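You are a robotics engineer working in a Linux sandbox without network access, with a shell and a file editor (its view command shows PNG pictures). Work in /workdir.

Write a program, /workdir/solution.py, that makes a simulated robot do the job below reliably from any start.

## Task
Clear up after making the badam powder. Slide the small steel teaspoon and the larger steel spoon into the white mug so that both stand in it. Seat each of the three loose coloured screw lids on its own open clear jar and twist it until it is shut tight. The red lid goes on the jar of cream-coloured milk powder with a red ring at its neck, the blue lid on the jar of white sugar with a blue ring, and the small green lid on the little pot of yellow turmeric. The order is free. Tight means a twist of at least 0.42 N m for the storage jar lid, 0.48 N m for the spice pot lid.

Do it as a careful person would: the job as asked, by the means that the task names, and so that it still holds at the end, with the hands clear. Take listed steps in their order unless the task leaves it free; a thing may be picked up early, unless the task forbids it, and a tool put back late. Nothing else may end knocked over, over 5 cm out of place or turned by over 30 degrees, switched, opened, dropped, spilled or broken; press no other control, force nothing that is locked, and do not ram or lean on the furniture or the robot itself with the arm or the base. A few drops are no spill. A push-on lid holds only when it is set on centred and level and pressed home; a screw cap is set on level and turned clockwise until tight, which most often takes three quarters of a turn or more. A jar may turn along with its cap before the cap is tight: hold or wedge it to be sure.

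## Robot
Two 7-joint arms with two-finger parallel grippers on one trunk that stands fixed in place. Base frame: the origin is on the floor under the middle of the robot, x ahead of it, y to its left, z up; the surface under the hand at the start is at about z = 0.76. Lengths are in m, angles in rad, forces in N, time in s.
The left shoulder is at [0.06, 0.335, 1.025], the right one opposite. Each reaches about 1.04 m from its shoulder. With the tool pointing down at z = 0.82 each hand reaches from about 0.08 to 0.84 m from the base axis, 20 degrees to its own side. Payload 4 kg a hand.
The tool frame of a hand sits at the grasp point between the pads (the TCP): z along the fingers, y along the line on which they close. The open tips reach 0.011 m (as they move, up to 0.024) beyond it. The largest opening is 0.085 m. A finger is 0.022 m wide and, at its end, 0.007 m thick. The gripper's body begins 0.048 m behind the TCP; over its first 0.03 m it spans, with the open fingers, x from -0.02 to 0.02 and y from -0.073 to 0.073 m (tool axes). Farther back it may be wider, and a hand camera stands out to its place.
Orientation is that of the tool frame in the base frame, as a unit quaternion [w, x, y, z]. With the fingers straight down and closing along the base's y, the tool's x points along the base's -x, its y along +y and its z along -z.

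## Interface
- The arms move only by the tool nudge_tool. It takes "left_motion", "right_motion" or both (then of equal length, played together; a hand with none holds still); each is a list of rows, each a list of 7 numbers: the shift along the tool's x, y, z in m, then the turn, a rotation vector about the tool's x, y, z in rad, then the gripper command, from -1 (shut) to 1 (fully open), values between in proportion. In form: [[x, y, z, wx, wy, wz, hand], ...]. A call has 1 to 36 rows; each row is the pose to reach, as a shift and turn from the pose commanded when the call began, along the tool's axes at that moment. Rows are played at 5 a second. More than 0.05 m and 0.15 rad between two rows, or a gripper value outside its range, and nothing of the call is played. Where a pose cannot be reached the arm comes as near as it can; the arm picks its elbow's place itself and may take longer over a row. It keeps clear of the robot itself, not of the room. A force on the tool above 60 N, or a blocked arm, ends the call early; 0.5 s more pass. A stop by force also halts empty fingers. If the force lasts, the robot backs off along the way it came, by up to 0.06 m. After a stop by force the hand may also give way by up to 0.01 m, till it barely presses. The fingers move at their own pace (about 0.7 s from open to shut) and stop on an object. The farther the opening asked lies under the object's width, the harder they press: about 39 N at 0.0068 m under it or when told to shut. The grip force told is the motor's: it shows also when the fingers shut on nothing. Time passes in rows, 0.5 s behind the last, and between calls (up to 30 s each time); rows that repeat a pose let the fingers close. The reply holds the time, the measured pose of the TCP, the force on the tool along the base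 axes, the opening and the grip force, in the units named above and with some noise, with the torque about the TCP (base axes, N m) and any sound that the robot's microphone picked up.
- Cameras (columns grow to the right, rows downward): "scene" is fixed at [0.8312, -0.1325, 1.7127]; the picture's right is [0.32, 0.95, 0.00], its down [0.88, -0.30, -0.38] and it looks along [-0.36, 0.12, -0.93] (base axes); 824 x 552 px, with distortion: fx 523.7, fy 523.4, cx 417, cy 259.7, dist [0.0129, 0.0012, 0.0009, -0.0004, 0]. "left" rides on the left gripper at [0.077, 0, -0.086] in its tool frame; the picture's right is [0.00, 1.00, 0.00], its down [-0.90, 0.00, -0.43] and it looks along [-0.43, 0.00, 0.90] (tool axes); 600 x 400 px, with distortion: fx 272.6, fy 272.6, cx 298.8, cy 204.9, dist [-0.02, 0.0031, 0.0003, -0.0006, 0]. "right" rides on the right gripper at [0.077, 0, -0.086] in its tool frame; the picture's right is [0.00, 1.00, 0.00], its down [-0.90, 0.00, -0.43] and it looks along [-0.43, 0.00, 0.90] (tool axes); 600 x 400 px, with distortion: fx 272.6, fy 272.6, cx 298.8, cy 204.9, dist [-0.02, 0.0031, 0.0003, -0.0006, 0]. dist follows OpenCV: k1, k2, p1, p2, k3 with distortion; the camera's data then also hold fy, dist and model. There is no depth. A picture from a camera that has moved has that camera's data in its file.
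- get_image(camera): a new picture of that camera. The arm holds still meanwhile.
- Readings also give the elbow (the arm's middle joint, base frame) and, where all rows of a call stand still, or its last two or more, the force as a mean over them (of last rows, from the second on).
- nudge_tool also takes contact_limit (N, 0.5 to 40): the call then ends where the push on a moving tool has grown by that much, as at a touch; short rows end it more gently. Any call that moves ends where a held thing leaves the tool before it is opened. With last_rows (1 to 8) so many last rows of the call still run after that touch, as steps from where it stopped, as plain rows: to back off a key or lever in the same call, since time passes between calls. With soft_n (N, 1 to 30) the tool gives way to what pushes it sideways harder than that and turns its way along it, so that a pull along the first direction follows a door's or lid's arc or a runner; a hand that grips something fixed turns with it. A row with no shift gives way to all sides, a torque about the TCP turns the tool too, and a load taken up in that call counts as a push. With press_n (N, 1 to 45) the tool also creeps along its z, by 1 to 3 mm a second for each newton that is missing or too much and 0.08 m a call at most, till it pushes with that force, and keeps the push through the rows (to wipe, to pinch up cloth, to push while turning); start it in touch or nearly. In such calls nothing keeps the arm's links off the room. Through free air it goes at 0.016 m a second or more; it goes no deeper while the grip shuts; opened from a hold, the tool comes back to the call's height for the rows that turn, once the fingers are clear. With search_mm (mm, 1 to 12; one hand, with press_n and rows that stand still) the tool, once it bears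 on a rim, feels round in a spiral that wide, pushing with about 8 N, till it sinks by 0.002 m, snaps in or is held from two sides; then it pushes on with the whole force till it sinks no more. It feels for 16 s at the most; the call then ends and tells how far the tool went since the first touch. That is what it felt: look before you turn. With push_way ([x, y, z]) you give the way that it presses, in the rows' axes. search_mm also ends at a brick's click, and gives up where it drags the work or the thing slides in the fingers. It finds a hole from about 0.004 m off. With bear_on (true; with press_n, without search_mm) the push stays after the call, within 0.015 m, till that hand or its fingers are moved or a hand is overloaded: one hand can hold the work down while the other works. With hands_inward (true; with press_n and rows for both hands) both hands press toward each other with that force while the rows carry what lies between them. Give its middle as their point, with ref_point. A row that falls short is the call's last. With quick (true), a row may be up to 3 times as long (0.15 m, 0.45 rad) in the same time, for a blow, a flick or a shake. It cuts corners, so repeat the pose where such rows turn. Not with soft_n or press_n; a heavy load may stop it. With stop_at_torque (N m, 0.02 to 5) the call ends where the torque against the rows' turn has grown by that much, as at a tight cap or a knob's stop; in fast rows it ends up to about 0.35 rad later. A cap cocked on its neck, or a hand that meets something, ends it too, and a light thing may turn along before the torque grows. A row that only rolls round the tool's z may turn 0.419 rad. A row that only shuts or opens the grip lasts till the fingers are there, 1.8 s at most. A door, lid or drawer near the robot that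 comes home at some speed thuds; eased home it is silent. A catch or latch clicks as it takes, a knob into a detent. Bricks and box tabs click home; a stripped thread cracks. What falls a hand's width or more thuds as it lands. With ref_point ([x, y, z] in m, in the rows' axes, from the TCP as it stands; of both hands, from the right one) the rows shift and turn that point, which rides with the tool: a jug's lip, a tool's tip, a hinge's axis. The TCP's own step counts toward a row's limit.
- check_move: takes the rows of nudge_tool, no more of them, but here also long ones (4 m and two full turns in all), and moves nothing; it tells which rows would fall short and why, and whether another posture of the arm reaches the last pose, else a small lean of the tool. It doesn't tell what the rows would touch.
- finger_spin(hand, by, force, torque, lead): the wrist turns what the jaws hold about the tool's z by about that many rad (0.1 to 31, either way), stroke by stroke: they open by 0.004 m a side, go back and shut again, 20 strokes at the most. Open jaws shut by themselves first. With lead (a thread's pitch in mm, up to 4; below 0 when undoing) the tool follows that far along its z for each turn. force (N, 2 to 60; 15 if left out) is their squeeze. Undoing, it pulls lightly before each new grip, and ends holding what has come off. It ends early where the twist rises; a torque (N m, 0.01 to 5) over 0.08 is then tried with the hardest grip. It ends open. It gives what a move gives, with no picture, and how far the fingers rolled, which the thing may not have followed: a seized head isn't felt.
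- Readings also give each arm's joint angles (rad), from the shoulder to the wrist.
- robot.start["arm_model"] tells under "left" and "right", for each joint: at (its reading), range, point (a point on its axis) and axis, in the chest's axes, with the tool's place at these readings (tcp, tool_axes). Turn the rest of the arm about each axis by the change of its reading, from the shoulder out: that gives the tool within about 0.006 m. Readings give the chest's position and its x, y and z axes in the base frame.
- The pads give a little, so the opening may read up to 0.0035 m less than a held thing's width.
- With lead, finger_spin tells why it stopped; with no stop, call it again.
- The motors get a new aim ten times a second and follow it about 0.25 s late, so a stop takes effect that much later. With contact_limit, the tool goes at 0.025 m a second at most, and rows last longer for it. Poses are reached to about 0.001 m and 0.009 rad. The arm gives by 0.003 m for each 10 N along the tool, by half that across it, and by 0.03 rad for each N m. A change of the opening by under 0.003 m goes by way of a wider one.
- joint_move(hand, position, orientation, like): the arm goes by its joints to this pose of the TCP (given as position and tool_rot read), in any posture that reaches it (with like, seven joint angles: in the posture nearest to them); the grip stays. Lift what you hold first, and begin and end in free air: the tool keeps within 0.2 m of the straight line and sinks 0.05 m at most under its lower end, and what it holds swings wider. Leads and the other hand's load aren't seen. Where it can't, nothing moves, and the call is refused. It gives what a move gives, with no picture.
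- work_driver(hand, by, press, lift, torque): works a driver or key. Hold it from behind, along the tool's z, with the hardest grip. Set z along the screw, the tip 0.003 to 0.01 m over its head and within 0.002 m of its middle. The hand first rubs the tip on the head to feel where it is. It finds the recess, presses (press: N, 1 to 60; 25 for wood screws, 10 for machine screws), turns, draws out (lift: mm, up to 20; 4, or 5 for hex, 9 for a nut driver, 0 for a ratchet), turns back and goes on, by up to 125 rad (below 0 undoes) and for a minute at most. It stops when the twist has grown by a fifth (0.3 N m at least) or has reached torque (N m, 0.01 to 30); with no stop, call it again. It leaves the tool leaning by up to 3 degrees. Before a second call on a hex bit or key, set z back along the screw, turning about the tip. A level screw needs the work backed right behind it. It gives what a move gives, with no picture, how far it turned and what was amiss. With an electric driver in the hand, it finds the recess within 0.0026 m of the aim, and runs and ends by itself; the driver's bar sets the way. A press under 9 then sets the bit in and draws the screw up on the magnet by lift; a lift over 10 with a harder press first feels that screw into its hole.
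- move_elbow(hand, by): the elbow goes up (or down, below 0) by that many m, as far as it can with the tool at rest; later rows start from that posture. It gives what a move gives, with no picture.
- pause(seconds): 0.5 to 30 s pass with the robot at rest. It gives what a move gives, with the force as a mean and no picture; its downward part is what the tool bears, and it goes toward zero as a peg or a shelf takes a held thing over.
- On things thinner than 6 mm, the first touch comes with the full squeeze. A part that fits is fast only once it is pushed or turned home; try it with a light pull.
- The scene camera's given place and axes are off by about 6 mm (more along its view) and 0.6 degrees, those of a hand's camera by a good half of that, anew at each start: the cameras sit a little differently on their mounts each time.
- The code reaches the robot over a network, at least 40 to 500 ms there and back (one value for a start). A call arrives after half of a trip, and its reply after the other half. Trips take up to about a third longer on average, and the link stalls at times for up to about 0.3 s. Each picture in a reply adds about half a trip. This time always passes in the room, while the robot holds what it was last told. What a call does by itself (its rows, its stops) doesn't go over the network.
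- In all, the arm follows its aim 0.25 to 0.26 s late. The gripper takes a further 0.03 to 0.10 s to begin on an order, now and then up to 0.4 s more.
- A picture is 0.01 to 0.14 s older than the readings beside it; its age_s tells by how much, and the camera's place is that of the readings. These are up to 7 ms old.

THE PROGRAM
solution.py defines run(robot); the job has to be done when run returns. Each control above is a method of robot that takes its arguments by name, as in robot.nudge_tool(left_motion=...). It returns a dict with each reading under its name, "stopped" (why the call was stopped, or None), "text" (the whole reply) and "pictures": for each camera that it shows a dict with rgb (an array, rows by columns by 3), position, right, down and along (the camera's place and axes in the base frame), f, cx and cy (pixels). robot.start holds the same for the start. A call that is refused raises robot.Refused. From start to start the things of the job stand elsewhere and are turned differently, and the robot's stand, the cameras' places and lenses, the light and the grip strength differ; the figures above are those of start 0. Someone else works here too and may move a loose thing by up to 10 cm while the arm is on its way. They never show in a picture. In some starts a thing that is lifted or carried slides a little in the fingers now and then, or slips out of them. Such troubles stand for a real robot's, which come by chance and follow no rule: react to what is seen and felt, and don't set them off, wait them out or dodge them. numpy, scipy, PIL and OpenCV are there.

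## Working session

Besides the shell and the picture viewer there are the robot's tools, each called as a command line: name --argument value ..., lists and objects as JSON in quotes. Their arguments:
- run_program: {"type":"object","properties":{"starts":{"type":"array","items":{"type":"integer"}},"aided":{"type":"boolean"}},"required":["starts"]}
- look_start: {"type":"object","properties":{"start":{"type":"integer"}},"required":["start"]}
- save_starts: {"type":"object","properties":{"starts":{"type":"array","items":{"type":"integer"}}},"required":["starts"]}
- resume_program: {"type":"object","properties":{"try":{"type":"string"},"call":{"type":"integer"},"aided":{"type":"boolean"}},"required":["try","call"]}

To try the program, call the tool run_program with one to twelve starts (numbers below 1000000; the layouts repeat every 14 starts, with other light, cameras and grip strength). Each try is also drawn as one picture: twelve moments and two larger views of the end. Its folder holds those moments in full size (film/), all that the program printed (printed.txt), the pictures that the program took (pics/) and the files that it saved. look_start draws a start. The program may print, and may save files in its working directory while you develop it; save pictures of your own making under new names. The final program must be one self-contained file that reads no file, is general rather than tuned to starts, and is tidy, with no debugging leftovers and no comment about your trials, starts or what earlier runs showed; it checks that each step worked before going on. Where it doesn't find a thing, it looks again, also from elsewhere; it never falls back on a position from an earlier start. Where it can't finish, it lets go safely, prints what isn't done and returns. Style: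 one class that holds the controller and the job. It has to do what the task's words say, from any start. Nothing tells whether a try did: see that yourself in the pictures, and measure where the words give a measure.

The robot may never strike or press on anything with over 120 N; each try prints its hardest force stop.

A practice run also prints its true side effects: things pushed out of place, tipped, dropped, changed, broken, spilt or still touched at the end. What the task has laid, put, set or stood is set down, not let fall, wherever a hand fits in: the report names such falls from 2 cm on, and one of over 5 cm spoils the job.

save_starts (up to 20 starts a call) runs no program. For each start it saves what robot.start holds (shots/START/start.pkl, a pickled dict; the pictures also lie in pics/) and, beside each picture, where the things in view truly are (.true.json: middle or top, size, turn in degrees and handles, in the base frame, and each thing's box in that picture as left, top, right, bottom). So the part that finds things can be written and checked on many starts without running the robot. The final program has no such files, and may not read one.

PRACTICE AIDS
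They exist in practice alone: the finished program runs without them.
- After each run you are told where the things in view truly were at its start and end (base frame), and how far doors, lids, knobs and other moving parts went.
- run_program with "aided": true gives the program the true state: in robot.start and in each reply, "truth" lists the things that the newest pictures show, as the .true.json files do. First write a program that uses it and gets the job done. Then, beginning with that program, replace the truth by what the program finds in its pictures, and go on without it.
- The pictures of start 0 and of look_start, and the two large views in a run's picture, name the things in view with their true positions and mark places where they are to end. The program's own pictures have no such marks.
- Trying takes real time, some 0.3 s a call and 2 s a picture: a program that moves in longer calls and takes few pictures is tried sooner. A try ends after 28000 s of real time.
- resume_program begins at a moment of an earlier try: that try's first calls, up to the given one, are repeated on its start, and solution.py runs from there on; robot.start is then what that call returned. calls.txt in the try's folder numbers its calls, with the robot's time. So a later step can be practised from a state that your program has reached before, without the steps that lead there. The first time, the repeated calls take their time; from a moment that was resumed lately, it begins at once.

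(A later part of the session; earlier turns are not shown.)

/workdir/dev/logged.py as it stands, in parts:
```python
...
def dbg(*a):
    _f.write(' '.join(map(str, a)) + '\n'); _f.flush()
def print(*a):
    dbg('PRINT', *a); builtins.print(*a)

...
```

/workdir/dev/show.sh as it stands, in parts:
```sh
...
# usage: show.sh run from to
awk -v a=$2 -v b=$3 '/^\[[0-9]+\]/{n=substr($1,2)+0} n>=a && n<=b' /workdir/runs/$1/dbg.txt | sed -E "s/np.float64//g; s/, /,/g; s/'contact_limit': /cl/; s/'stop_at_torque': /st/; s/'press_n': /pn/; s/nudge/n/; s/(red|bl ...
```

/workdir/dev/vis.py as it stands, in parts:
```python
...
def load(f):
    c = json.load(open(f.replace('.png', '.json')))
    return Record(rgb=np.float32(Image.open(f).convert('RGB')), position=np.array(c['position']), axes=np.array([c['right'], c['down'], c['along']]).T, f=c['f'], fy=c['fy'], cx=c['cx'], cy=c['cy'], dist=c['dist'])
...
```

View /workdir/runs/022_start6/film.png

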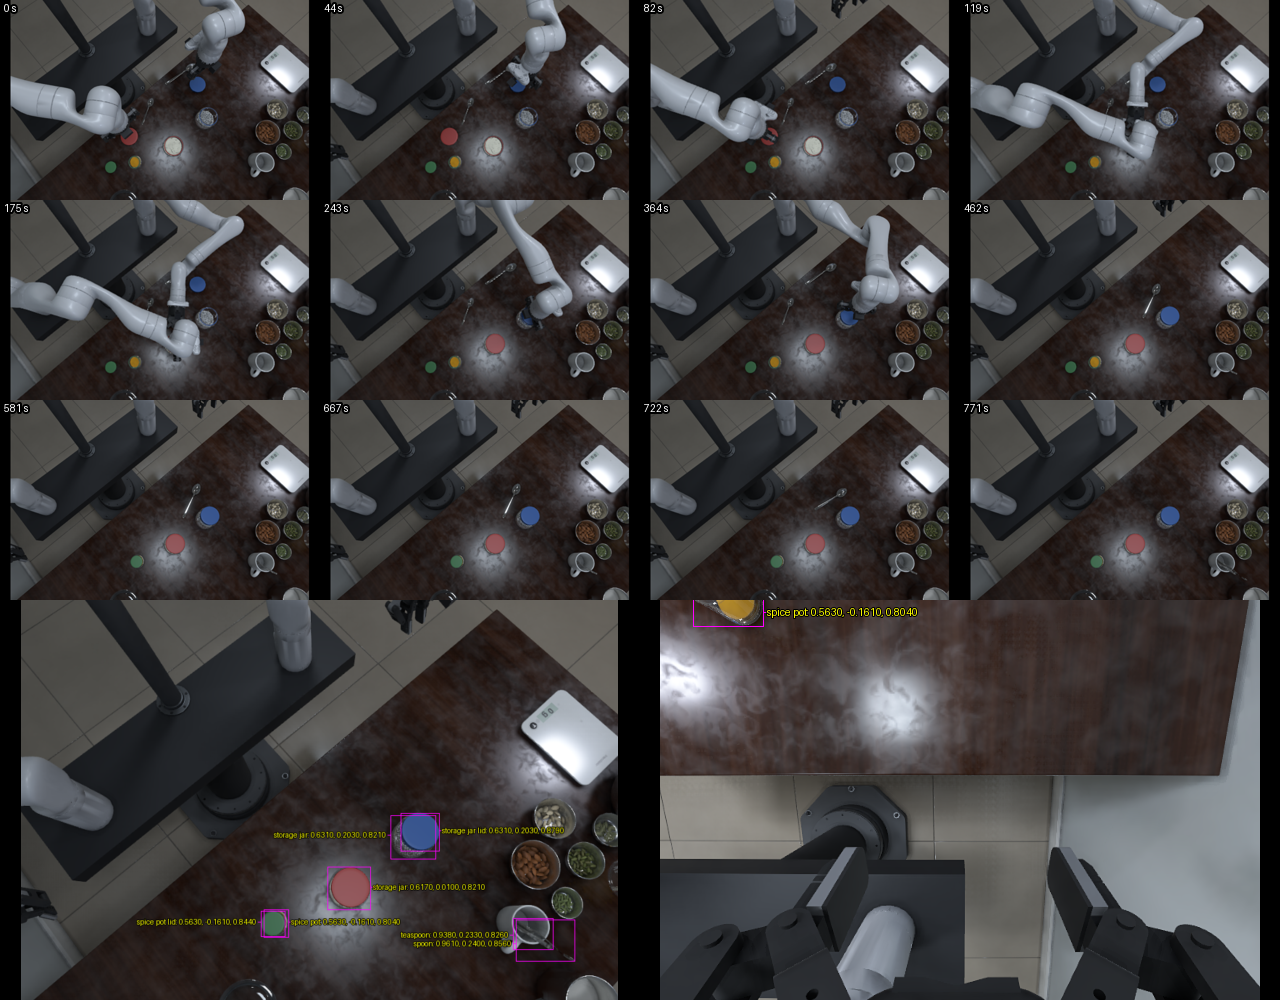

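```bash
cd /workdir && sed -n 141,230p runs/022_start6/dbg.txt | sed -E "s/np.float64//g; s/, /,/g; s/T=\[[^,]*,[^,]*,/T=[/; s/nudge/n/; s/blue (lid|jar) //g; s/ +/ /g" | cut -c1-190; python3 - <<'E'
import pickle,numpy as np
L=pickle.load(open('/workdir/runs/022_start6/log.pkl','rb'))
for n,name,k,r in L:
    if name!='get_image' and 110<n<187 and n%3==0: print(n,r['left_joint angles'], r['text'][:150].replace('\n',' ') if n>172 else '')
s=pickle.load(open('/workdir/shots/6/start.pkl','rb')); print(s['arm_model']['left']['range'])
E
```

```text
=== jar blue
[92] 203.8 joint l p=[0.4804 0.3001 0.9901] y=1.11 pi=0.00 F=[-0.1,-0.5,0.0] T=[0.02] o=0.0854 g=0.0 dq=0.03 | [0.48,0.3,0.767] y-90.0 t0 | [0.63,0.2,0.821] y-90.0 t0
[93] 205.4 n l p=[0.4806 0.3006 0.9054] y=1.12 pi=-0.00 F=[0.6,0.7,0.7] T=[0.01] o=0.0854 g=0.2 | [0.48,0.3,0.767] y-90.0 t0 | [0.63,0.2,0.821] y-90.0 t0
[94] picture left
 spot 0.13 err [ 0.5 -0.1] scores [1. 1.]
[95] 207.6 n l p=[0.4797 0.299 0.8189] y=1.12 pi=-0.00 F=[-0.3,0.6,-0.4] T=[0.03] o=0.0854 g=0.1 | [0.48,0.3,0.767] y-90.0 t0 | [0.63,0.2,0.821] y-90.0 t0
[96] picture left
 spot 0.13 err [0.4 0. ] scores [1. 1.]
 plan {'cost': (0.0),'yaw': (1.117),'pitch': (0.0),'sweep': (2.7),'gap': (0.024)} left
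[97] 209.7 n l p=[0.4788 0.299 0.7943] y=1.12 pi=-0.00 F=[-0.3,0.2,-0.4] T=[0.01] o=0.0854 g=0.0 | [0.48,0.3,0.767] y-90.0 t0 | [0.63,0.2,0.821] y-90.0 t0
[98] 211.1 n l p=[0.4809 0.2999 0.7934] y=1.11 pi=-0.00 F=[0.7,-1.5,-0.3] T=[-0.01] o=0.0854 g=0.1 | [0.48,0.3,0.767] y-90.0 t0 | [0.63,0.2,0.821] y-90.0 t0
[99] 212.7 n l p=[0.4814 0.3005 0.7731] y=1.11 pi=-0.00 F=[0.7,-0.9,-0.3] T=[0.0] o=0.0854 g=0.0 {'contact_limit': 3} | [0.48,0.3,0.767] y-90.0 t0 | [0.63,0.2,0.821] y-90.0 t0
[100] 214.6 n l p=[0.4815 0.3005 0.7735] y=1.11 pi=-0.00 F=[0.4,0.8,0.1] T=[-0.02] o=0.0795 g=42.5 | [0.481,0.299,0.768] y-90.0 t0 | [0.63,0.2,0.821] y-90.0 t0
[101] 216.7 n l p=[0.4825 0.2988 0.9215] y=1.11 pi=-0.00 F=[0.7,0.3,-0.6] T=[-0.02] o=0.0795 g=42.5 | [0.482,0.298,0.915] y-90.0 t0 in[-1. -0. 7.] | [0.63,0.2,0.821] y-90.0 t0
[102] 217.7 n l p=[0.4826 0.2989 0.9206] y=1.11 pi=-0.00 F=[0.0,0.3,0.0] T=[0.03] o=0.0795 g=42.2 | [0.482,0.298,0.915] y-90.0 t0 in[-1. -0. 6.] | [0.63,0.2,0.821] y-90.0 t0
[103] 220.5 n l p=[0.5964 0.1337 0.9235] y=1.11 pi=-0.00 F=[0.5,-0.3,-0.6] T=[-0.02] o=0.0795 g=42.0 | [0.596,0.133,0.918] y-90.0 t0 in[-1. -0. 6.] | [0.63,0.2,0.821] y-90.0 t0
[104] picture left
 spot 0.13 err [-0.1 0.2] scores [0.69 0.75]
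[105] picture left
 held [-2.2 0.4 1. ] 0.011 [0.92] top [0.5958 0.1316 0.9225] err [-0.2 -1.4 -3. ]
[106] 223.2 n l p=[0.6249 0.1938 0.9168] y=1.11 pi=0.23 F=[0.3,0.4,-1.1] T=[-0.01] o=0.0792 g=41.0 | [0.624,0.193,0.917] y-90.0 t13 in[-1. -0. -0.] | [0.63,0.2,0.821] y-90.0 t0
[107] 224.6 n l p=[0.6277 0.1941 0.918 ] y=1.12 pi=0.23 F=[-0.9,0.6,-0.2] T=[0.01] o=0.0792 g=40.7 | [0.627,0.193,0.918] y-89.0 t13 in[-1. -0. -0.] | [0.63,0.2,0.821] y-90.0 t0
[108] 229.2 n l p=[0.6333 0.2056 0.8954] y=1.12 pi=0.01 F=[-0.4,0.2,-0.8] T=[0.0] o=0.0792 g=40.4 | [0.633,0.204,0.901] y-90.0 t1 in[-1. 0. -6.] | [0.63,0.2,0.821] y-90.0 t0
[109] 230.8 n l p=[0.634 0.2058 0.8856] y=1.12 pi=0.01 F=[1.1,-0.6,0.1] T=[0.03] o=0.0792 g=41.3 {'contact_limit': 3} | [0.633,0.205,0.891] y-90.0 t1 in[-1. -1. -5.] | [0.63,0.2,0.821] y-90.
[110] picture left
 held [ -2.4 0.1 -10.8] 0.012 [0.9] top [0.6331 0.2035 0.8964] err [ 0.1 -1.5 -2.1]
[111] 232.5 n l p=[0.6353 0.2053 0.9222] y=1.12 pi=0.01 F=[-0.3,-0.5,0.2] T=[0.01] o=0.0792 g=39.8 | [0.635,0.204,0.928] y-90.0 t1 in[-1. 0. -6.] | [0.63,0.2,0.821] y-90.0 t0
[112] 234.5 n l p=[0.5989 0.1333 0.92 ] y=1.12 pi=-0.00 F=[0.6,-0.7,-0.1] T=[0.02] o=0.0792 g=39.5 | [0.599,0.132,0.926] y-90.0 t0 in[-1. 1. -6.] | [0.63,0.2,0.821] y-90.0 t0
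[113] picture left
 spot 0.13 err [-0.2 -0.2] scores [0.7 0.76]
[114] picture left
 held [ -2.9 0.3 -10.7] 0.003 [0.88] top [0.5978 0.1306 0.9307] err [-1.2 -1.4 -2.8]
[115] 237.2 n l p=[0.6268 0.1946 0.9063] y=1.12 pi=0.22 F=[-0.3,-0.6,-0.4] T=[0.02] o=0.0792 g=40.4 | [0.626,0.192,0.911] y-89.0 t13 in[-2. 0. -5.] | [0.63,0.2,0.821] y-90.0 t0
[116] 238.6 n l p=[0.6282 0.1965 0.906 ] y=1.12 pi=0.22 F=[-1.0,0.3,0.3] T=[0.01] o=0.0792 g=40.4 | [0.627,0.194,0.911] y-89.0 t13 in[-2. 0. -5.] | [0.63,0.2,0.821] y-90.0 t0
[117] 243.2 n l p=[0.6336 0.2066 0.8837] y=1.11 pi=0.00 F=[0.3,-0.4,-0.5] T=[0.0] o=0.0792 g=40.5 | [0.633,0.205,0.889] y-90.0 t1 in[-2. 0. -5.] | [0.632,0.204,0.821] y-89.0 t0
[118] 244.6 n l p=[0.6339 0.2061 0.8768] y=1.11 pi=0.00 F=[-0.2,-0.3,0.8] T=[0.0] o=0.0792 g=40.4 {'contact_limit': 3} | [0.633,0.205,0.882] y-90.0 t0 in[-1. -0. -5.] | [0.634,0.205,0.822] y
[119] picture left
 held [ -0.4 0.2 -10.7] 0.05 [0.94] top [0.6339 0.2057 0.8875] err [ 0.9 0.7 -2. ]
[120] 246.5 n l p=[0.6342 0.2065 0.8767] y=1.11 pi=-0.00 F=[0.1,0.3,5.7] T=[-0.01] o=0.0792 g=40.3 {'press_n': 6} | [0.634,0.205,0.882] y-90.0 t0 in[-1. 0. -5.] | [0.634,0.205,0.822] y-88.0 
[121] 252.8 joint r p=[0.4887 0.0686 0.9905] y=0.76 pi=0.95 F=[0.3,-0.1,0.5] T=[0.02] o=0.0852 g=0.1 dq=0.02 | [0.634,0.205,0.882] y-90.0 t0 | [0.634,0.205,0.822] y-88.0 t0
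[122] 255.3 n r p=[0.58 0.1539 0.8523] y=0.76 pi=1.37 F=[-0.8,-0.1,0.2] T=[-0.01] o=0.0852 g=0.0 | [0.634,0.205,0.882] y-90.0 t0 | [0.634,0.205,0.822] y-88.0 t0
[123] 256.9 n r p=[0.5993 0.1742 0.842 ] y=0.76 pi=1.47 F=[0.6,0.2,1.1] T=[-0.02] o=0.0852 g=0.1 | [0.634,0.205,0.882] y-90.0 t0 | [0.634,0.205,0.822] y-88.0 t0
[124] 258.3 n r p=[0.602 0.1744 0.8411] y=0.76 pi=1.47 F=[-0.1,0.3,-0.1] T=[-0.02] o=0.0852 g=0.0 | [0.634,0.205,0.882] y-90.0 t0 | [0.634,0.205,0.822] y-88.0 t0
[125] 260.4 n r p=[0.618 0.1904 0.843 ] y=0.76 pi=1.47 F=[-0.7,0.0,0.3] T=[-0.01] o=0.0856 g=0.1 {'contact_limit': 3} | [0.634,0.205,0.882] y-90.0 t0 | [0.634,0.205,0.822] y-88.0 t0 stop
[126] 262.0 n l p=[0.6329 0.2053 0.8768] y=1.12 pi=0.01 F=[3.6,2.8,-0.6] T=[0.03] o=0.0792 g=40.7 oF=[-2.9,-2.1,1.7] oT=-0.05 oo=0.0856 | [0.632,0.204,0.882] y-90.0 t1 | [0.633,0.205,0.822] 
[127] 263.1 n l p=[0.6328 0.2051 0.8766] y=1.10 pi=0.01 F=[-0.7,0.3,0.0] T=[0.01] o=0.0792 g=40.8 {'stop_at_torque': 0.17,'press_n': 5} oF=[0.7,0.4,0.4] oT=-0.01 oo=0.0851 | [0.632,0.204,0.8
[128] 264.6 n l p=[0.633 0.2049 0.8767] y=1.10 pi=0.01 F=[0.0,-1.6,-0.1] T=[0.03] o=0.0852 g=0.0 oF=[0.3,-0.7,0.7] oT=0.0 oo=0.0851 | [0.633,0.204,0.882] y-91.0 t0 | [0.633,0.204,0.821] y-86
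[129] 265.8 n l p=[0.6319 0.2057 0.9058] y=1.10 pi=0.01 F=[0.6,-0.7,0.2] T=[0.01] o=0.0852 g=0.1 oF=[0.4,0.4,-0.2] oT=0.0 oo=0.0851 | [0.633,0.204,0.882] y-91.0 t0 | [0.633,0.204,0.821] y-86
[130] 269.5 n l p=[0.6332 0.2046 0.905 ] y=-0.62 pi=0.01 F=[-1.1,-0.5,0.4] T=[-0.04] o=0.0852 g=0.1 oF=[0.7,-1.1,0.1] oT=-0.03 oo=0.0851 | [0.633,0.204,0.882] y-91.0 t0 | [0.633,0.204,0.821]
[131] picture left
 spot 0.13 err [0.3 0.6] scores [1. 0.88]
[132] 271.4 n l p=[0.634 0.2041 0.9069] y=-0.62 pi=0.01 F=[-0.6,0.1,-0.6] T=[-0.03] o=0.0852 g=0.1 oF=[-0.9,-0.6,1.3] oT=0.02 oo=0.0851 | [0.633,0.204,0.882] y-91.0 t0 | [0.633,0.204,0.821] 
[133] 272.9 n l p=[0.6338 0.2043 0.8863] y=-0.62 pi=0.00 F=[-0.4,0.1,-0.5] T=[-0.03] o=0.0852 g=0.1 {'contact_limit': 3} oF=[-0.3,-0.9,0.4] oT=0.0 oo=0.0851 | [0.633,0.204,0.882] y-91.0 t0 |
[134] 274.6 n l p=[0.6337 0.2042 0.8866] y=-0.62 pi=0.00 F=[-0.3,-0.3,-0.4] T=[-0.03] o=0.0802 g=42.4 oF=[0.7,0.4,0.4] oT=0.03 oo=0.0851 | [0.633,0.205,0.882] y-91.0 t0 | [0.633,0.205,0.821]
[135] 276.4 n l p=[0.6297 0.2025 0.887 ] y=-0.61 pi=0.01 F=[4.5,3.2,-0.7] T=[0.03] o=0.0802 g=42.0 oF=[-4.0,-2.4,0.8] oT=0.04 oo=0.0855 | [0.629,0.203,0.882] y-90.0 t0 | [0.63,0.203,0.822] y
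[136] 278.2 n l p=[0.6278 0.2011 0.8873] y=-0.61 pi=0.01 F=[8.4,6.3,0.0] T=[0.07] o=0.0802 g=42.6 oF=[-8.2,-5.0,2.5] oT=-0.05 oo=0.0855 | [0.627,0.202,0.883] y-90.0 t1 | [0.628,0.202,0.822] 
[137] 280.0 n l p=[0.6274 0.2008 0.8872] y=-0.73 pi=0.01 F=[8.7,6.6,0.7] T=[0.06] o=0.0802 g=42.1 oF=[-7.3,-6.0,3.1] oT=-0.03 oo=0.0855 | [0.627,0.201,0.883] y-97.0 t1 | [0.628,0.202,0.822] 
[138] 281.8 n l p=[0.6272 0.2006 0.8869] y=-0.84 pi=0.00 F=[7.6,6.5,-0.5] T=[0.04] o=0.0802 g=42.3 oF=[-7.1,-5.9,2.6] oT=-0.07 oo=0.0855 | [0.627,0.201,0.882] y-104.0 t1 | [0.628,0.202,0.822
[139] 283.2 n l p=[0.6269 0.2002 0.887 ] y=-0.84 pi=0.00 F=[9.1,6.7,-0.5] T=[0.09] o=0.0802 g=42.6 oF=[-9.5,-6.8,3.3] oT=-0.06 oo=0.0855 | [0.627,0.201,0.883] y-104.0 t1 | [0.628,0.202,0.822
[140] 284.9 n l p=[0.6265 0.2002 0.8872] y=-0.96 pi=0.00 F=[9.9,7.2,-0.4] T=[0.07] o=0.0802 g=42.2 oF=[-10.3,-7.3,3.4] oT=-0.04 oo=0.0855 | [0.626,0.201,0.883] y-111.0 t1 | [0.628,0.202,0.82
[141] 286.3 n l p=[0.6265 0.2009 0.8872] y=-0.96 pi=0.00 F=[8.7,5.6,-1.7] T=[0.09] o=0.0802 g=42.4 oF=[-8.8,-6.8,2.4] oT=-0.04 oo=0.0855 | [0.626,0.201,0.882] y-111.0 t1 | [0.627,0.202,0.822
[142] 288.1 n l p=[0.6269 0.2007 0.8871] y=-1.09 pi=-0.00 F=[6.9,6.3,-0.1] T=[0.06] o=0.0802 g=42.3 oF=[-9.2,-6.1,2.0] oT=-0.07 oo=0.0855 | [0.627,0.201,0.882] y-118.0 t1 | [0.628,0.202,0.82
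[143] 289.9 n l p=[0.6272 0.2004 0.887 ] y=-1.21 pi=-0.00 F=[7.2,7.5,0.5] T=[0.07] o=0.0802 g=42.8 oF=[-7.7,-6.2,1.0] oT=-0.1 oo=0.0855 | [0.627,0.201,0.882] y-124.0 t1 | [0.628,0.202,0.822]
[144] 291.7 n l p=[0.6266 0.2008 0.8867] y=-1.33 pi=-0.00 F=[9.0,5.1,-0.5] T=[0.08] o=0.0802 g=42.5 oF=[-8.3,-6.1,2.7] oT=-0.05 oo=0.0855 | [0.627,0.201,0.882] y-131.0 t1 | [0.628,0.202,0.82
[145] 293.5 n l p=[0.627 0.2004 0.8866] y=-1.45 pi=-0.01 F=[8.3,5.5,-0.8] T=[0.08] o=0.0802 g=42.2 oF=[-8.4,-6.4,2.8] oT=-0.07 oo=0.0855 | [0.627,0.201,0.882] y-138.0 t1 | [0.628,0.202,0.822
[146] 295.3 n l p=[0.6267 0.2002 0.8868] y=-1.57 pi=-0.01 F=[9.0,6.4,-0.4] T=[0.04] o=0.0802 g=42.1 oF=[-8.4,-6.6,2.0] oT=-0.06 oo=0.0855 | [0.627,0.201,0.882] y-145.0 t1 | [0.628,0.201,0.82
[147] 297.0 n l p=[0.6264 0.2003 0.8867] y=-1.68 pi=-0.01 F=[8.8,5.6,0.1] T=[0.1] o=0.0802 g=42.5 oF=[-9.4,-6.5,3.5] oT=-0.09 oo=0.0855 | [0.627,0.201,0.882] y-152.0 t1 | [0.628,0.202,0.822]
[148] 298.8 n l p=[0.6269 0.2003 0.8866] y=-1.81 pi=-0.01 F=[7.6,5.9,0.2] T=[0.06] o=0.0802 g=42.2 oF=[-8.3,-6.4,3.0] oT=-0.05 oo=0.0855 | [0.627,0.201,0.882] y-159.0 t1 | [0.628,0.202,0.822
[149] 300.6 n l p=[0.6267 0.2006 0.8865] y=-1.93 pi=-0.01 F=[7.8,6.2,-0.2] T=[0.11] o=0.0802 g=42.5 oF=[-7.9,-5.0,2.1] oT=-0.07 oo=0.0855 | [0.627,0.201,0.882] y-166.0 t1 | [0.628,0.202,0.82
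[150] 302.0 n l p=[0.6262 0.2002 0.8866] y=-1.93 pi=-0.02 F=[8.9,6.9,1.0] T=[0.06] o=0.0802 g=42.4 oF=[-9.3,-7.2,2.8] oT=-0.04 oo=0.0855 | [0.626,0.201,0.882] y-166.0 t1 | [0.628,0.202,0.822
[151] 303.8 n l p=[0.626 0.1998 0.8867] y=-2.04 pi=-0.02 F=[8.6,7.3,0.0] T=[0.04] o=0.0802 g=42.3 oF=[-9.2,-7.3,2.9] oT=-0.06 oo=0.0855 | [0.626,0.2,0.882] y-172.0 t2 | [0.628,0.201,0.822] y
[152] 305.6 n l p=[0.626 0.1999 0.8867] y=-2.16 pi=-0.02 F=[9.7,6.2,0.4] T=[0.08] o=0.0802 g=42.1 oF=[-10.0,-6.9,2.6] oT=-0.03 oo=0.0855 | [0.626,0.2,0.882] y-179.0 t2 | [0.628,0.201,0.822] 
[153] 307.3 n l p=[0.6256 0.1998 0.8868] y=-2.29 pi=-0.02 F=[9.3,7.0,-0.6] T=[0.09] o=0.0802 g=42.3 oF=[-9.1,-7.5,3.2] oT=-0.06 oo=0.0855 | [0.626,0.2,0.882] y174.0 t2 | [0.628,0.202,0.823] 
[154] 309.1 n l p=[0.6253 0.2003 0.8864] y=-2.40 pi=-0.02 F=[9.5,7.0,-1.0] T=[0.06] o=0.0802 g=42.3 oF=[-9.7,-6.9,2.8] oT=-0.04 oo=0.0855 | [0.626,0.201,0.882] y167.0 t2 | [0.627,0.202,0.823
[155] 310.9 n l p=[0.6254 0.1996 0.8866] y=-2.53 pi=-0.02 F=[9.2,8.1,0.7] T=[0.04] o=0.0802 g=42.7 oF=[-10.3,-8.1,3.4] oT=-0.03 oo=0.0855 | [0.626,0.2,0.882] y160.0 t2 | [0.627,0.202,0.823] 
[156] 312.3 n l p=[0.6259 0.2001 0.8864] y=-2.53 pi=-0.02 F=[8.2,5.6,-0.2] T=[0.03] o=0.0802 g=42.2 oF=[-8.5,-5.8,2.7] oT=-0.03 oo=0.0855 | [0.626,0.201,0.882] y160.0 t2 | [0.628,0.202,0.822
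[157] 314.1 n l p=[0.6272 0.2003 0.8861] y=-2.65 pi=-0.02 F=[6.6,6.0,-0.2] T=[0.05] o=0.0802 g=42.7 oF=[-6.8,-6.2,0.9] oT=-0.07 oo=0.0855 | [0.628,0.2,0.882] y153.0 t2 | [0.629,0.202,0.822] 
[158] 315.5 n l p=[0.626 0.2 0.8864] y=-2.64 pi=-0.02 F=[9.0,6.5,-0.8] T=[0.09] o=0.0802 g=42.0 oF=[-8.8,-7.2,2.5] oT=-0.01 oo=0.0855 | [0.627,0.2,0.882] y153.0 t2 | [0.628,0.202,0.823] y-85
[159] 317.2 n l p=[0.6256 0.1999 0.8864] y=-2.77 pi=-0.02 F=[7.4,7.0,-0.3] T=[0.1] o=0.0802 g=42.1 oF=[-9.4,-7.8,3.0] oT=-0.06 oo=0.0855 | [0.626,0.2,0.882] y146.0 t2 | [0.628,0.202,0.823] y
[160] 319.0 n l p=[0.6258 0.1995 0.8864] y=-2.88 pi=-0.02 F=[8.8,8.7,-0.2] T=[0.1] o=0.0802 g=42.1 oF=[-7.9,-7.6,3.0] oT=-0.11 oo=0.0855 | [0.626,0.2,0.882] y140.0 t2 | [0.628,0.201,0.823] y
[161] 320.8 n l p=[0.6253 0.1994 0.8863] y=-3.00 pi=-0.02 F=[9.7,8.2,0.9] T=[0.09] o=0.0802 g=41.8 oF=[-9.3,-7.0,3.0] oT=-0.05 oo=0.0855 | [0.626,0.2,0.882] y133.0 t2 | [0.628,0.201,0.823] y
[162] 322.6 n l p=[0.6257 0.1992 0.8861] y=-3.13 pi=-0.01 F=[9.8,8.2,0.5] T=[0.04] o=0.0802 g=42.0 oF=[-9.6,-7.5,3.8] oT=0.01 oo=0.0855 | [0.626,0.199,0.881] y126.0 t2 | [0.628,0.201,0.823] 
[163] 324.0 n l p=[0.6259 0.1996 0.886 ] y=-3.13 pi=-0.01 F=[8.8,5.2,-0.5] T=[0.06] o=0.0802 g=42.1 oF=[-7.8,-7.4,2.4] oT=-0.03 oo=0.0855 | [0.627,0.2,0.881] y126.0 t2 | [0.628,0.201,0.823] 
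[164] 325.8 n l p=[0.6264 0.2003 0.8862] y=3.04 pi=-0.01 F=[6.6,6.7,0.5] T=[0.09] o=0.0802 g=42.1 oF=[-6.7,-6.1,2.3] oT=-0.08 oo=0.0855 | [0.627,0.2,0.881] y119.0 t2 | [0.628,0.201,0.822] y-
[165] 327.2 n l p=[0.6254 0.2 0.8859] y=3.04 pi=-0.01 F=[9.1,7.4,-0.2] T=[0.08] o=0.0802 g=42.6 oF=[-9.6,-7.9,3.2] oT=-0.05 oo=0.0855 | [0.626,0.2,0.881] y119.0 t2 | [0.628,0.201,0.823] y-85
[166] 328.9 n l p=[0.6253 0.1998 0.8859] y=2.92 pi=-0.01 F=[9.3,7.9,0.4] T=[0.1] o=0.0802 g=41.9 oF=[-9.9,-8.2,3.8] oT=-0.05 oo=0.0855 | [0.626,0.2,0.881] y112.0 t2 | [0.628,0.201,0.823] y-8
[167] 330.3 n l p=[0.6259 0.2 0.8859] y=2.92 pi=-0.01 F=[6.9,7.4,-0.9] T=[0.05] o=0.0802 g=43.0 oF=[-8.7,-6.6,2.7] oT=-0.04 oo=0.0855 | [0.627,0.2,0.881] y112.0 t2 | [0.628,0.201,0.823] y-85
[168] 332.1 n l p=[0.6259 0.2005 0.8858] y=2.80 pi=-0.01 F=[7.3,6.3,0.0] T=[0.08] o=0.0802 g=42.3 oF=[-7.9,-6.0,2.6] oT=-0.09 oo=0.0855 | [0.627,0.201,0.881] y105.0 t2 | [0.628,0.202,0.823] 
[169] 333.5 n l p=[0.6259 0.2002 0.8858] y=2.80 pi=-0.01 F=[7.7,7.8,0.3] T=[0.06] o=0.0802 g=42.3 oF=[-8.3,-7.5,2.6] oT=-0.02 oo=0.0855 | [0.627,0.2,0.881] y105.0 t2 | [0.628,0.201,0.823] y-
[170] 335.3 n l p=[0.6257 0.1998 0.8857] y=2.68 pi=-0.00 F=[8.7,8.1,0.3] T=[0.07] o=0.0802 g=42.7 oF=[-9.2,-7.5,3.0] oT=-0.03 oo=0.0855 | [0.626,0.2,0.881] y98.0 t2 | [0.628,0.201,0.823] y-8
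111 [0.208, 0.757, -0.017, 1.134, 0.023, 1.246, -1.346] 
117 [0.204, 0.791, -0.014, 1.199, 0.014, 1.15, -1.333] 
120 [0.201, 0.801, -0.016, 1.203, 0.01, 1.136, -1.33] 
123 [0.201, 0.801, -0.014, 1.204, 0.01, 1.136, -1.33] 
126 [0.213, 0.792, -0.009, 1.216, 0.016, 1.126, -1.342] 
129 [0.211, 0.763, -0.009, 1.178, 0.012, 1.196, -1.321] 
132 [0.012, 0.808, -0.426, 1.161, 0.326, 1.227, 0.188] 
135 [0.017, 0.819, -0.415, 1.206, 0.333, 1.175, 0.173] 
138 [0.002, 0.819, -0.463, 1.223, 0.38, 1.169, 0.363] 
141 [-0.01, 0.82, -0.49, 1.229, 0.403, 1.169, 0.468] 
144 [-0.049, 0.841, -0.571, 1.223, 0.464, 1.189, 0.792] 
147 [-0.08, 0.86, -0.648, 1.223, 0.527, 1.208, 1.108] 
150 [-0.099, 0.874, -0.698, 1.223, 0.571, 1.222, 1.326] 
153 [-0.136, 0.901, -0.794, 1.229, 0.654, 1.248, 1.628] 
156 [-0.154, 0.923, -0.843, 1.218, 0.689, 1.272, 1.855] 
159 [-0.166, 0.937, -0.887, 1.218, 0.73, 1.292, 2.066] 
162 [-0.18, 0.965, -0.949, 1.21, 0.785, 1.326, 2.396] 
165 [-0.19, 0.972, -0.974, 1.213, 0.801, 1.332, 2.506] 
168 [-0.206, 0.998, -1.033, 1.211, 0.855, 1.36, 2.719] 
171 [-0.215, 1.016, -1.072, 1.21, 0.887, 1.379, 2.939] 
174 [-0.271, 1.194, -1.428, 1.203, 1.187, 1.588, 3.061] clock: 342.0 left_position: [0.6263, 0.2005, 0.8855] left_tool_rot: [0.001, 0.401, 0.916, 0.01] left_wrist_force: [8.6, 6.1, 0.1] left_mean force: [8.
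177 [-0.244, 1.45, -1.897, 1.215, 1.583, 1.923, 3.058] clock: 346.3 left_position: [0.6244, 0.2027, 0.8851] left_tool_rot: [0.001, 0.436, 0.9, 0.008] left_wrist_force: [11.0, 3.8, 1.0] left_wrist_torque: [
180 [-0.211, 1.539, -2.073, 1.204, 1.724, 2.049, 3.063] clock: 349.9 left_position: [0.625, 0.2059, 0.8846] left_tool_rot: [-0.002, 0.428, 0.904, -0.002] left_wrist_force: [7.6, -0.7, 2.7] left_wrist_torque
183 [-0.257, 1.487, -1.957, 1.213, 1.623, 1.965, 3.056] clock: 356.7 left_position: [0.6247, 0.2132, 0.8817] left_tool_rot: [-0.003, 0.425, 0.905, -0.002] left_wrist_force: [-0.6, 0.9, -0.2] left_wrist_torq
186 [-0.225, 1.431, -2.044, 1.157, 1.637, 2.056, 3.063] clock: 364.2 left_position: [0.6233, 0.2134, 0.9322] left_tool_rot: [0.002, 0.421, 0.907, 0.001] left_wrist_force: [0.3, 0.7, 0.2] left_wrist_torque: 
[[-3.05433, 3.05433], [-2.19911, 2.19911], [-3.05433, 3.05433], [0.03491, 2.53073], [-3.05433, 3.05433], [-2.04204, 2.04204], [-3.05433, 3.05433]]
```

```bash
cd /workdir && cat > dev/seg.sh <<'E'
#!/bin/bash
# usage: seg.sh run 'start regex' 'end regex' [width]
awk "/$2/{f=1} f{print} /$3/{if(f)exit}" /workdir/runs/$1/dbg.txt | sed -E "s/np.float64//g; s/, /,/g; s/ T=\[[^,]*,[^,]*,/ T=[/; s/nudge/n/; s/(red|blue|green) (lid|jar) \[/[/g; s/'contact_limit': /cl/; s/'stop_at_torque': /st/; s/'press_n': /pn/; s/\.0 t/ t/g; s/ +/ /g; s/([^0-9])0\./\1./g; s/ oo=[.0-9]*//" | cut -c1-${4:-200}
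E
chmod +x dev/seg.sh; dev/seg.sh 022_start14 '=== jar blue' 'DONE blue' | tail -48; grep -n -B12 "Setback: the spoon is not" runs/022_start5/dbg.txt runs/022_start6/dbg.txt | sed -E "s/F=.*o=/o=/; s/\| mug.*//; s/runs.*dbg.txt//" | cut -c1-170
```

```text
[118] 234.1 joint r p=[.529 .0701 .9899] y=.71 pi=.95 F=[.1,-.1,.1] T=[.0] o=.0852 g=.0 dq=.02 | [.684,.207,.882] y-90 t0 | [.684,.207,.822] y-89 t0
[119] 236.5 n r p=[.6242 .1499 .8549] y=.72 pi=1.38 F=[.4,-1.2,.2] T=[.0] o=.0852 g=.0 | [.684,.207,.882] y-90 t0 | [.684,.207,.822] y-89 t0
[120] 237.9 n r p=[.6466 .1702 .8432] y=.72 pi=1.47 F=[-.7,.0,.4] T=[-.01] o=.0852 g=.1 | [.684,.207,.882] y-90 t0 | [.684,.207,.822] y-89 t0
[121] 239.8 n r p=[.664 .1839 .844 ] y=.71 pi=1.47 F=[-.3,.6,-.5] T=[.01] o=.0852 g=.0 {cl3} | [.684,.207,.882] y-90 t0 | [.684,.207,.822] y-91 t0 stop
[122] 241.4 n l p=[.6809 .2041 .8883] y=1.13 pi=.02 F=[3.4,.4,.4] T=[-.07] o=.0794 g=22.9 oF=[-3.7,-.4,-.5] oT=.16 | [.681,.204,.882] y-90 t1 | [.682,.205,.822] y-92 t1
[123] 242.6 n l p=[.6797 .2036 .8883] y=1.13 pi=.02 F=[5.0,1.7,-.1] T=[-.13] o=.0794 g=22.6 oF=[-3.0,-.6,-.6] oT=.18 | [.68,.204,.883] y-90 t1 | [.681,.204,.822] y-92 t1
[124] 243.9 n l p=[.679 .2032 .8883] y=1.13 pi=.02 F=[4.6,1.5,.1] T=[-.14] o=.0794 g=23.2 oF=[-4.2,-1.5,.1] oT=.23 | [.679,.204,.883] y-90 t1 | [.68,.204,.822] y-92 t1
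[125] 250.7 n l p=[.6776 .1978 .8865] y=-1.57 pi=.01 F=[.5,-3.2,6.0] T=[.1] o=.0794 g=22.9 {st.17,pn5} oF=[-1.8,3.4,-.1] oT=-.02 | [.677,.197,.881] y116 t0 | [.677,.197,.822] y-110 t0
[126] 251.9 n l p=[.6768 .1979 .8866] y=-1.57 pi=.01 F=[3.9,-2.8,5.0] T=[.03] o=.0794 g=22.7 oF=[-1.5,2.8,.1] oT=.0 | [.677,.197,.881] y116 t0 | [.677,.197,.822] y-110 t0
[127] 253.8 n l p=[.6772 .1971 .8867] y=-1.57 pi=.01 F=[.9,-.4,.7] T=[.0] o=.0854 g=.1 oF=[.3,.0,-.1] oT=.04 | [.679,.196,.881] y116 t0 | [.679,.196,.821] y-110 t0
[128] 254.8 n l p=[.6753 .1994 .9103] y=-1.57 pi=.01 F=[.5,-.7,-.6] T=[.02] o=.0854 g=.0 oF=[.1,.6,-.1] oT=.02 | [.687,.201,.881] y111 t0 | [.687,.201,.821] y-114 t0
[129] 260.8 n l p=[.6758 .2005 .9102] y=1.13 pi=.01 F=[.4,-.1,.4] T=[.01] o=.0854 g=.0 oF=[.2,.3,.5] oT=.01 | [.687,.201,.881] y111 t0 | [.687,.201,.821] y-114 t0
[130] picture left
 spot blue jar .13 err [.2 .2] scores [.99 .79]
[131] 262.3 n l p=[.6863 .2054 .9023] y=1.13 pi=.00 F=[-.4,.1,-.2] T=[.0] o=.0854 g=.1 oF=[.0,-.9,.1] oT=.0 | [.687,.201,.881] y111 t0 | [.687,.201,.821] y-114 t0
[132] 263.5 n l p=[.6873 .2005 .9071] y=1.14 pi=.00 F=[-.1,-.2,-.3] T=[.01] o=.0854 g=.1 oF=[.2,-.2,-.6] oT=.01 | [.687,.201,.881] y111 t0 | [.687,.201,.821] y-114 t0
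[133] 264.9 n l p=[.6862 .2006 .8873] y=1.14 pi=.00 F=[.0,.8,.4] T=[.0] o=.0854 g=.0 {cl3} oF=[.3,-.3,-.1] oT=-.01 | [.687,.201,.881] y111 t0 | [.687,.201,.821] y-114 t0
[134] 266.5 n l p=[.6863 .2004 .8879] y=1.14 pi=.00 F=[-.1,.2,.3] T=[.03] o=.0809 g=22.3 oF=[.0,-.4,.2] oT=.0 | [.687,.201,.881] y112 t0 | [.687,.201,.821] y-114 t0
[135] 267.9 n l p=[.6825 .197 .888 ] y=1.14 pi=.00 F=[1.0,1.0,2.4] T=[-.01] o=.0809 g=23.1 oF=[.7,-1.5,-.1] oT=-.01 | [.683,.198,.881] y112 t0 | [.683,.198,.822] y-114 t0
[136] 269.3 n l p=[.6783 .1946 .8878] y=1.14 pi=-.00 F=[-.6,4.5,3.7] T=[.03] o=.0809 g=22.5 oF=[.2,-2.4,-.5] oT=-.11 | [.678,.195,.88] y111 t0 | [.678,.195,.821] y-111 t0
[137] 270.8 n l p=[.6769 .1937 .888 ] y=1.14 pi=.01 F=[1.7,3.6,2.7] T=[.05] o=.0809 g=23.2 oF=[-.8,-4.4,.9] oT=-.14 | [.677,.194,.881] y112 t0 | [.677,.195,.822] y-111 t0
[138] 272.0 n l p=[.6763 .1935 .8884] y=1.14 pi=.01 F=[3.0,4.5,2.2] T=[.16] o=.0809 g=22.5 oF=[-1.6,-4.2,.8] oT=-.1 | [.677,.194,.881] y112 t1 | [.677,.195,.822] y-111 t1
[139] 276.9 n l p=[.6759 .1943 .8865] y=-.83 pi=-.01 F=[-.1,1.0,1.0] T=[-.06] o=.0809 g=23.3 {st.17,pn5} oF=[.4,-1.2,.3] oT=.08 | [.676,.194,.879] y-1 t0 | [.676,.194,.822] y-109 t0 stop
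[140] 277.7 n l p=[.676 .194 .8862] y=-.83 pi=-.01 F=[-.4,-1.2,-.8] T=[-.02] o=.0853 g=.0 oF=[-.1,-.8,-.9] oT=.03 | [.677,.194,.879] y-1 t0 | [.677,.194,.822] y-109 t0
[141] 278.7 n l p=[.6755 .1931 .9141] y=-.83 pi=-.01 F=[-.6,.1,-1.2] T=[-.02] o=.0853 g=.0 oF=[-.8,.1,.1] oT=.03 | [.677,.194,.879] y-1 t0 | [.677,.194,.821] y-110 t0
[142] 281.1 n l p=[.6768 .194 .915 ] y=-.66 pi=-.00 F=[.1,-.3,-.3] T=[.01] o=.0853 g=.0 oF=[-.1,-.3,.0] oT=-.02 | [.677,.194,.879] y-1 t0 | [.677,.194,.821] y-110 t0
[143] picture left
 spot blue jar .13 err [ 1.1 -2. ] scores [1. .97]
[144] 282.6 n l p=[.6795 .1923 .9069] y=-.66 pi=-.00 F=[.0,.5,-.3] T=[.01] o=.0853 g=.1 oF=[.9,.1,-.5] oT=.01 | [.677,.194,.879] y-1 t0 | [.677,.194,.821] y-110 t0
[145] 284.0 n l p=[.6796 .1926 .8865] y=-.66 pi=-.00 F=[.6,.7,-.1] T=[.04] o=.0853 g=.0 {cl3} oF=[1.0,-.8,-1.1] oT=-.03 | [.677,.194,.879] y-1 t0 | [.677,.194,.821] y-110 t0
[146] 285.5 n l p=[.6792 .1922 .8865] y=-.66 pi=.00 F=[-1.1,-.5,.2] T=[.0] o=.0818 g=22.8 oF=[-.4,.1,-.1] oT=.01 | [.677,.194,.879] y-1 t0 | [.677,.194,.821] y-110 t0
[147] 287.2 n l p=[.6761 .191 .887 ] y=-.66 pi=.00 F=[5.3,4.2,.4] T=[-.02] o=.0818 g=22.4 oF=[-4.6,-3.6,.1] oT=.02 | [.674,.192,.88] y-1 t1 | [.675,.193,.822] y-109 t1
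[148] 288.6 n l p=[.6733 .1903 .8872] y=-.65 pi=.01 F=[9.8,5.9,-.3] T=[-.08] o=.0818 g=22.7 oF=[-9.5,-6.6,2.0] oT=.05 | [.672,.192,.88] y-1 t1 | [.673,.193,.822] y-109 t1
[149] 290.2 n l p=[.6742 .1894 .8871] y=-.75 pi=.01 F=[9.6,5.6,-.3] T=[.41] o=.0818 g=22.7 oF=[-8.5,-6.4,1.4] oT=-.44 | [.673,.191,.88] y-7 t1 | [.674,.192,.822] y-111 t1
[150] 291.7 n l p=[.6742 .1891 .887 ] y=-.81 pi=.00 F=[8.5,5.9,.2] T=[.49] o=.0818 g=22.4 oF=[-8.5,-6.1,2.3] oT=-.57 | [.673,.191,.88] y-10 t1 | [.674,.192,.822] y-111 t1
[151] 292.9 n l p=[.6737 .189 .8871] y=-.84 pi=.00 F=[8.7,5.4,-.2] T=[.6] o=.0818 g=22.6 oF=[-10.0,-5.6,1.8] oT=-.6 | [.672,.191,.88] y-12 t1 | [.673,.191,.822] y-111 t1
[152] 294.5 n l p=[.6769 .1905 .8866] y=-.86 pi=.00 F=[3.2,2.1,.4] T=[.32] o=.0818 g=22.1 oF=[-3.5,-2.2,.5] oT=-.32 | [.675,.193,.879] y-13 t1 | [.676,.193,.822] y-112 t1
[153] 295.9 n l p=[.6781 .1914 .8862] y=-.87 pi=.00 F=[2.7,1.9,.9] T=[.14] o=.0818 g=23.2 oF=[-1.6,-1.2,-1.3] oT=-.16 | [.677,.193,.879] y-13 t0 | [.677,.193,.822] y-112 t0
[154] 298.1 n l p=[.6799 .1938 .8869] y=-.87 pi=.00 F=[.5,.3,-.2] T=[.02] o=.0818 g=22.7 oF=[.7,1.0,.2] oT=-.03 | [.678,.195,.88] y-14 t0 | [.679,.195,.822] y-113 t0
[155] 298.9 n r p=[.6637 .1822 .8435] y=.71 pi=1.47 F=[-.2,-.4,.4] T=[-.01] o=.085 g=.0 | [.678,.195,.88] y-14 t0 | [.679,.195,.822] y-113 t0
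[156] 300.6 n r p=[.6459 .1689 .8424] y=.71 pi=1.47 F=[-.6,-.3,.8] T=[-.03] o=.085 g=.2 | [.678,.195,.88] y-14 t0 | [.679,.195,.822] y-113 t0
[157] 302.4 n l p=[.6797 .1939 .8866] y=-.87 pi=.00 F=[-.1,-.7,-.9] T=[.03] o=.0851 g=.1 oF=[-.1,1.0,.5] oT=-.01 | [.678,.195,.879] y-14 t0 | [.678,.195,.821] y-113 t0
[158] 305.2 n r p=[.5277 .066 .9901] y=.71 pi=.95 F=[.9,-.4,-.2] T=[.0] o=.085 g=.1 | [.678,.195,.879] y-14 t0 | [.678,.195,.821] y-113 t0
[159] 310.0 joint r p=[ .3098 -.453 1.06 ] y=.00 pi=.25 F=[-.4,-.3,-.8] T=[.0] o=.085 g=.1 dq=.01 | [.678,.195,.879] y-14 t0 | [.678,.195,.821] y-113 t0
[160] 311.7 n l p=[.6803 .194 .9269] y=-.87 pi=.00 F=[-.3,.2,-.3] T=[.01] o=.0851 g=.0 | [.678,.195,.879] y-14 t0 | [.678,.195,.821] y-113 t0
[161] picture left
 spot blue jar .13 err [ 1.5 -1.3] scores [1. .99]
=== DONE blue
-272-[187] 369.4 nudge l p=[0.5592 0.1776 0.8014] y=-0.69 pi=-0.00 o=0.0413 g=0.1  | spoon [0.514, 0.182, 0.769] y176.0 t0 
-273-[188] 371.2 nudge l p=[0.5593 0.1779 0.7822] y=-0.69 pi=-0.00 o=0.0413 g=0.1 {'contact_limit': 2} | spoon [0.514, 0.182, 0.769] y176.0 t0 
-274-[189] 372.5 nudge l p=[0.5614 0.1784 0.7841] y=-0.70 pi=0.00 o=0.0191 g=0.0  | spoon [0.518, 0.199, 0.769] y157.0 t17 
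-275-[190] 373.6 nudge l p=[0.5605 0.1768 0.7841] y=-0.70 pi=0.00 o=0.0146 g=0.7  | spoon [0.519, 0.2, 0.769] y152.0 t17 
-276-[191] 374.6 nudge l p=[0.5608 0.1771 0.7841] y=-0.70 pi=0.00 o=0.011 g=1.5  | spoon [0.522, 0.206, 0.77] y144.0 t23 
-277-[192] 375.6 nudge l p=[0.56   0.1773 0.7843] y=-0.70 pi=0.00 o=0.0066 g=1.5  | spoon [0.521, 0.204, 0.774] y149.0 t65 
-278-[193] 376.6 nudge l p=[0.56   0.1774 0.7841] y=-0.70 pi=0.00 o=0.0027 g=26.2  | spoon [0.521, 0.205, 0.774] y149.0 t91 
-279-[194] 377.5 nudge l p=[0.56   0.1774 0.7841] y=-0.70 pi=0.00 o=0.0027 g=27.0  | spoon [0.521, 0.205, 0.774] y149.0 t91 
-280-[195] 378.5 nudge l p=[0.5603 0.1778 0.7832] y=-0.70 pi=0.00 o=0.032 g=0.0  | spoon [0.515, 0.193, 0.769] y158.0 t14 
-281-[196] 380.7 nudge l p=[0.5593 0.1772 0.8936] y=-0.70 pi=0.00 o=0.032 g=0.0  | spoon [0.515, 0.193, 0.769] y158.0 t14 
-282-[197] picture left
-283-     spot spoon 0.13 err NONE scores [0.28]
:284:PRINT Setback: the spoon is not to be seen where it was.
--
-474-[348] 682.4 nudge l p=[0.5396 0.1694 0.8045] y=-1.76 pi=-0.30 o=0.041 g=0.0  | spoon [0.519, 0.219, 0.769] y113.0 t4 
-475-[349] 684.4 nudge l p=[0.5398 0.1692 0.7845] y=-1.76 pi=-0.30 o=0.041 g=0.1 {'contact_limit': 2} | spoon [0.519, 0.219, 0.769] y113.0 t4 
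-476-[350] 686.2 nudge l p=[0.5409 0.1679 0.7863] y=-1.76 pi=-0.30 o=0.0193 g=0.1  | spoon [0.549, 0.223, 0.769] y81.0 t17 
-477-[351] 687.9 nudge l p=[0.54   0.1678 0.7863] y=-1.75 pi=-0.30 o=0.014 g=0.1  | spoon [0.549, 0.223, 0.769] y81.0 t17 
-478-[352] 689.1 nudge l p=[0.5405 0.1677 0.7864] y=-1.76 pi=-0.30 o=0.0114 g=3.9  | spoon [0.55, 0.223, 0.769] y82.0 t17 
-479-[353] 690.3 nudge l p=[0.5403 0.1678 0.7864] y=-1.75 pi=-0.30 o=0.0114 g=18.5  | spoon [0.55, 0.223, 0.769] y82.0 t17 
-480-[354] 691.3 nudge l p=[0.54   0.1679 0.7864] y=-1.76 pi=-0.29 o=0.0114 g=39.4  | spoon [0.55, 0.223, 0.769] y82.0 t17 
-481-[355] 693.7 nudge l p=[0.5042 0.1674 0.7863] y=-1.75 pi=-0.30 o=0.0114 g=39.3  | spoon [0.514, 0.222, 0.769] y82.0 t18 
-482-[356] 694.9 nudge l p=[0.5038 0.1671 0.7856] y=-1.75 pi=-0.30 o=0.032 g=0.6  | spoon [0.514, 0.222, 0.769] y82.0 t17 
-483-[357] 697.2 nudge l p=[0.5032 0.1675 0.8948] y=-1.75 pi=-0.30 o=0.032 g=0.0  | spoon [0.514, 0.222, 0.769] y82.0 t17 
-484-[358] picture left
-485-     spot spoon 0.13 err NONE scores [0.34]
:486:PRINT Setback: the spoon is not to be seen where it was.
--
-492-     spot blue jar 0.13 err [ 1.4 -0.8] scores [1. 1.]
-493-     spot green jar 0.13 err [ 1.  -0.3] scores [1. 1.]
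-494-     spot mug 0.13 err [ 0.4 -1.3] scores [0.95 0.99]
-495-     spot spoon 0.13 err [ 0.9 -1.1] a-1 scores [0.61 0.65]
-496-=== spoon spoon
-497-[363] 710.4 joint l p=[0.5045 0.169  1.0099] y=-1.76 pi=0.00 o=0.032 g=0.0  dq=0.02 | spoon [0.514, 0.222, 0.769] y82.0 t17 
-498-[364] 711.7 nudge l p=[0.506  0.1698 0.9497] y=-1.75 pi=0.00 o=0.0851 g=0.0  | spoon [0.514, 0.222, 0.769] y82.0 t17 
-499-[365] picture left
-500-     spot spoon 0.13 err [0.9 0.9] a-0 scores [0.37 0.42]
-501-[366] 714.4 nudge l p=[0.5049 0.1691 0.891 ] y=-1.75 pi=0.00 o=0.0851 g=0.1  | spoon [0.514, 0.222, 0.769] y82.0 t17 
-502-[367] picture left
-503-     spot spoon 0.13 err NONE scores [0.33]
:504:PRINT Setback: the spoon is not to be seen where it was.
```

```bash
cd /workdir && ls runs/022_start6/pics | tail -22 | tr '\n' ' '; ls runs/022_start5/pics | wc -l; cat dev/mont.py; grep -h "spot \(tea\)\?spoon" runs/022_*/dbg.txt | grep -v NONE | awk '{print $2,$3,$(NF-2),$(NF-1),$NF}' | sed 's/.*\(spoon\).*\[/\1 /; s/\]//' | awk '{print $2}' | sort -n | head -20 | tr '\n' ' '; echo; grep -h "spot \(tea\)\?spoon.*NONE" runs/022_*/dbg.txt | awk '{print $2,$3,$7,$8,$9,$10}' | sort | tr '\n' ';'
```

```text
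386_left.json 386_left.png 388_left.json 388_left.png 401_left.json 401_left.png 406_scene.json 406_scene.png 409_left.json 409_left.png 411_left.json 411_left.png 415_scene.json 415_scene.png 418_left.json 418_left.png 420_left.json 420_left.png 432_left.json 432_left.png 441_scene.json 441_scene.png 114
import sys
from PIL import Image, ImageDraw
def mont(out,files,cols=2,scale=1.0):
    ims=[Image.open(f).convert('RGB') for f in files]
    w=int(max(i.width for i in ims)*scale); h=int(max(i.height for i in ims)*scale)
    rows=(len(ims)+cols-1)//cols
    M=Image.new('RGB',(w*cols,h*rows))
    for k,(i,f) in enumerate(zip(ims,files)):
        i=i.resize((int(i.width*scale),int(i.height*scale)),Image.LANCZOS)
        ImageDraw.Draw(i).text((3,3),f.split('/')[-1],fill=(255,255,0))
        M.paste(i,((k%cols)*w,(k//cols)*h))
    M.save(out)
if __name__=='__main__':
    mont('/tmp/m.png',sys.argv[3:],int(sys.argv[1]),float(sys.argv[2]))
0.04 0.04 0.04 0.13 0.13 0.13 0.13 0.13 0.13 0.13 0.13 0.13 0.13 0.13 0.13 0.13 0.25 0.25 0.36 0.37 
spoon 0.13 [0.26]   ;spoon 0.13 [0.28]   ;spoon 0.13 [0.28]   ;spoon 0.13 [0.33]   ;spoon 0.13 [0.34]   ;spoon 0.13 [0.37]   ;spoon 0.13 [0.38]   ;spoon 0.13 [0.38]   ;spoon 0.13 [0.38]   ;spoon 0.13 [0.38]   ;spoon 0.13 [0.38]   ;spoon 0.2 [0.21]   ;spoon 0.2 [0.24]   ;spoon 0.2 [0.24]   ;spoon 0.2 [0.25]   ;spoon 0.2 [0.25]   ;spoon 0.2 [0.25]   ;spoon 0.2 [0.28]   ;spoon 0.2 [0.29]   ;spoon 0.2 [0.2]   ;spoon 0.2 [0.31]   ;spoon 0.2 [0.3]   ;spoon 0.2 [0.3]   ;spoon 0.45 [0.27]   ;spoon 0.45 [0.37]   ;spoon 0.45 [0.38]   ;teaspoon 0.2 [0.21]   ;teaspoon 0.2 [0.22]   ;teaspoon 0.2 [0.24]   ;teaspoon 0.2 [0.26]   ;teaspoon 0.2 [0.26]   ;teaspoon 0.2 [0.27]   ;teaspoon 0.2 [0.27]   ;teaspoon 0.2 [0.28]   ;teaspoon 0.2 [0.29]   ;teaspoon 0.2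 [0.32]   ;teaspoon 0.2 [0.33]   ;teaspoon 0.2 [0.3]   ;teaspoon 0.45 [0.37]   ;
```

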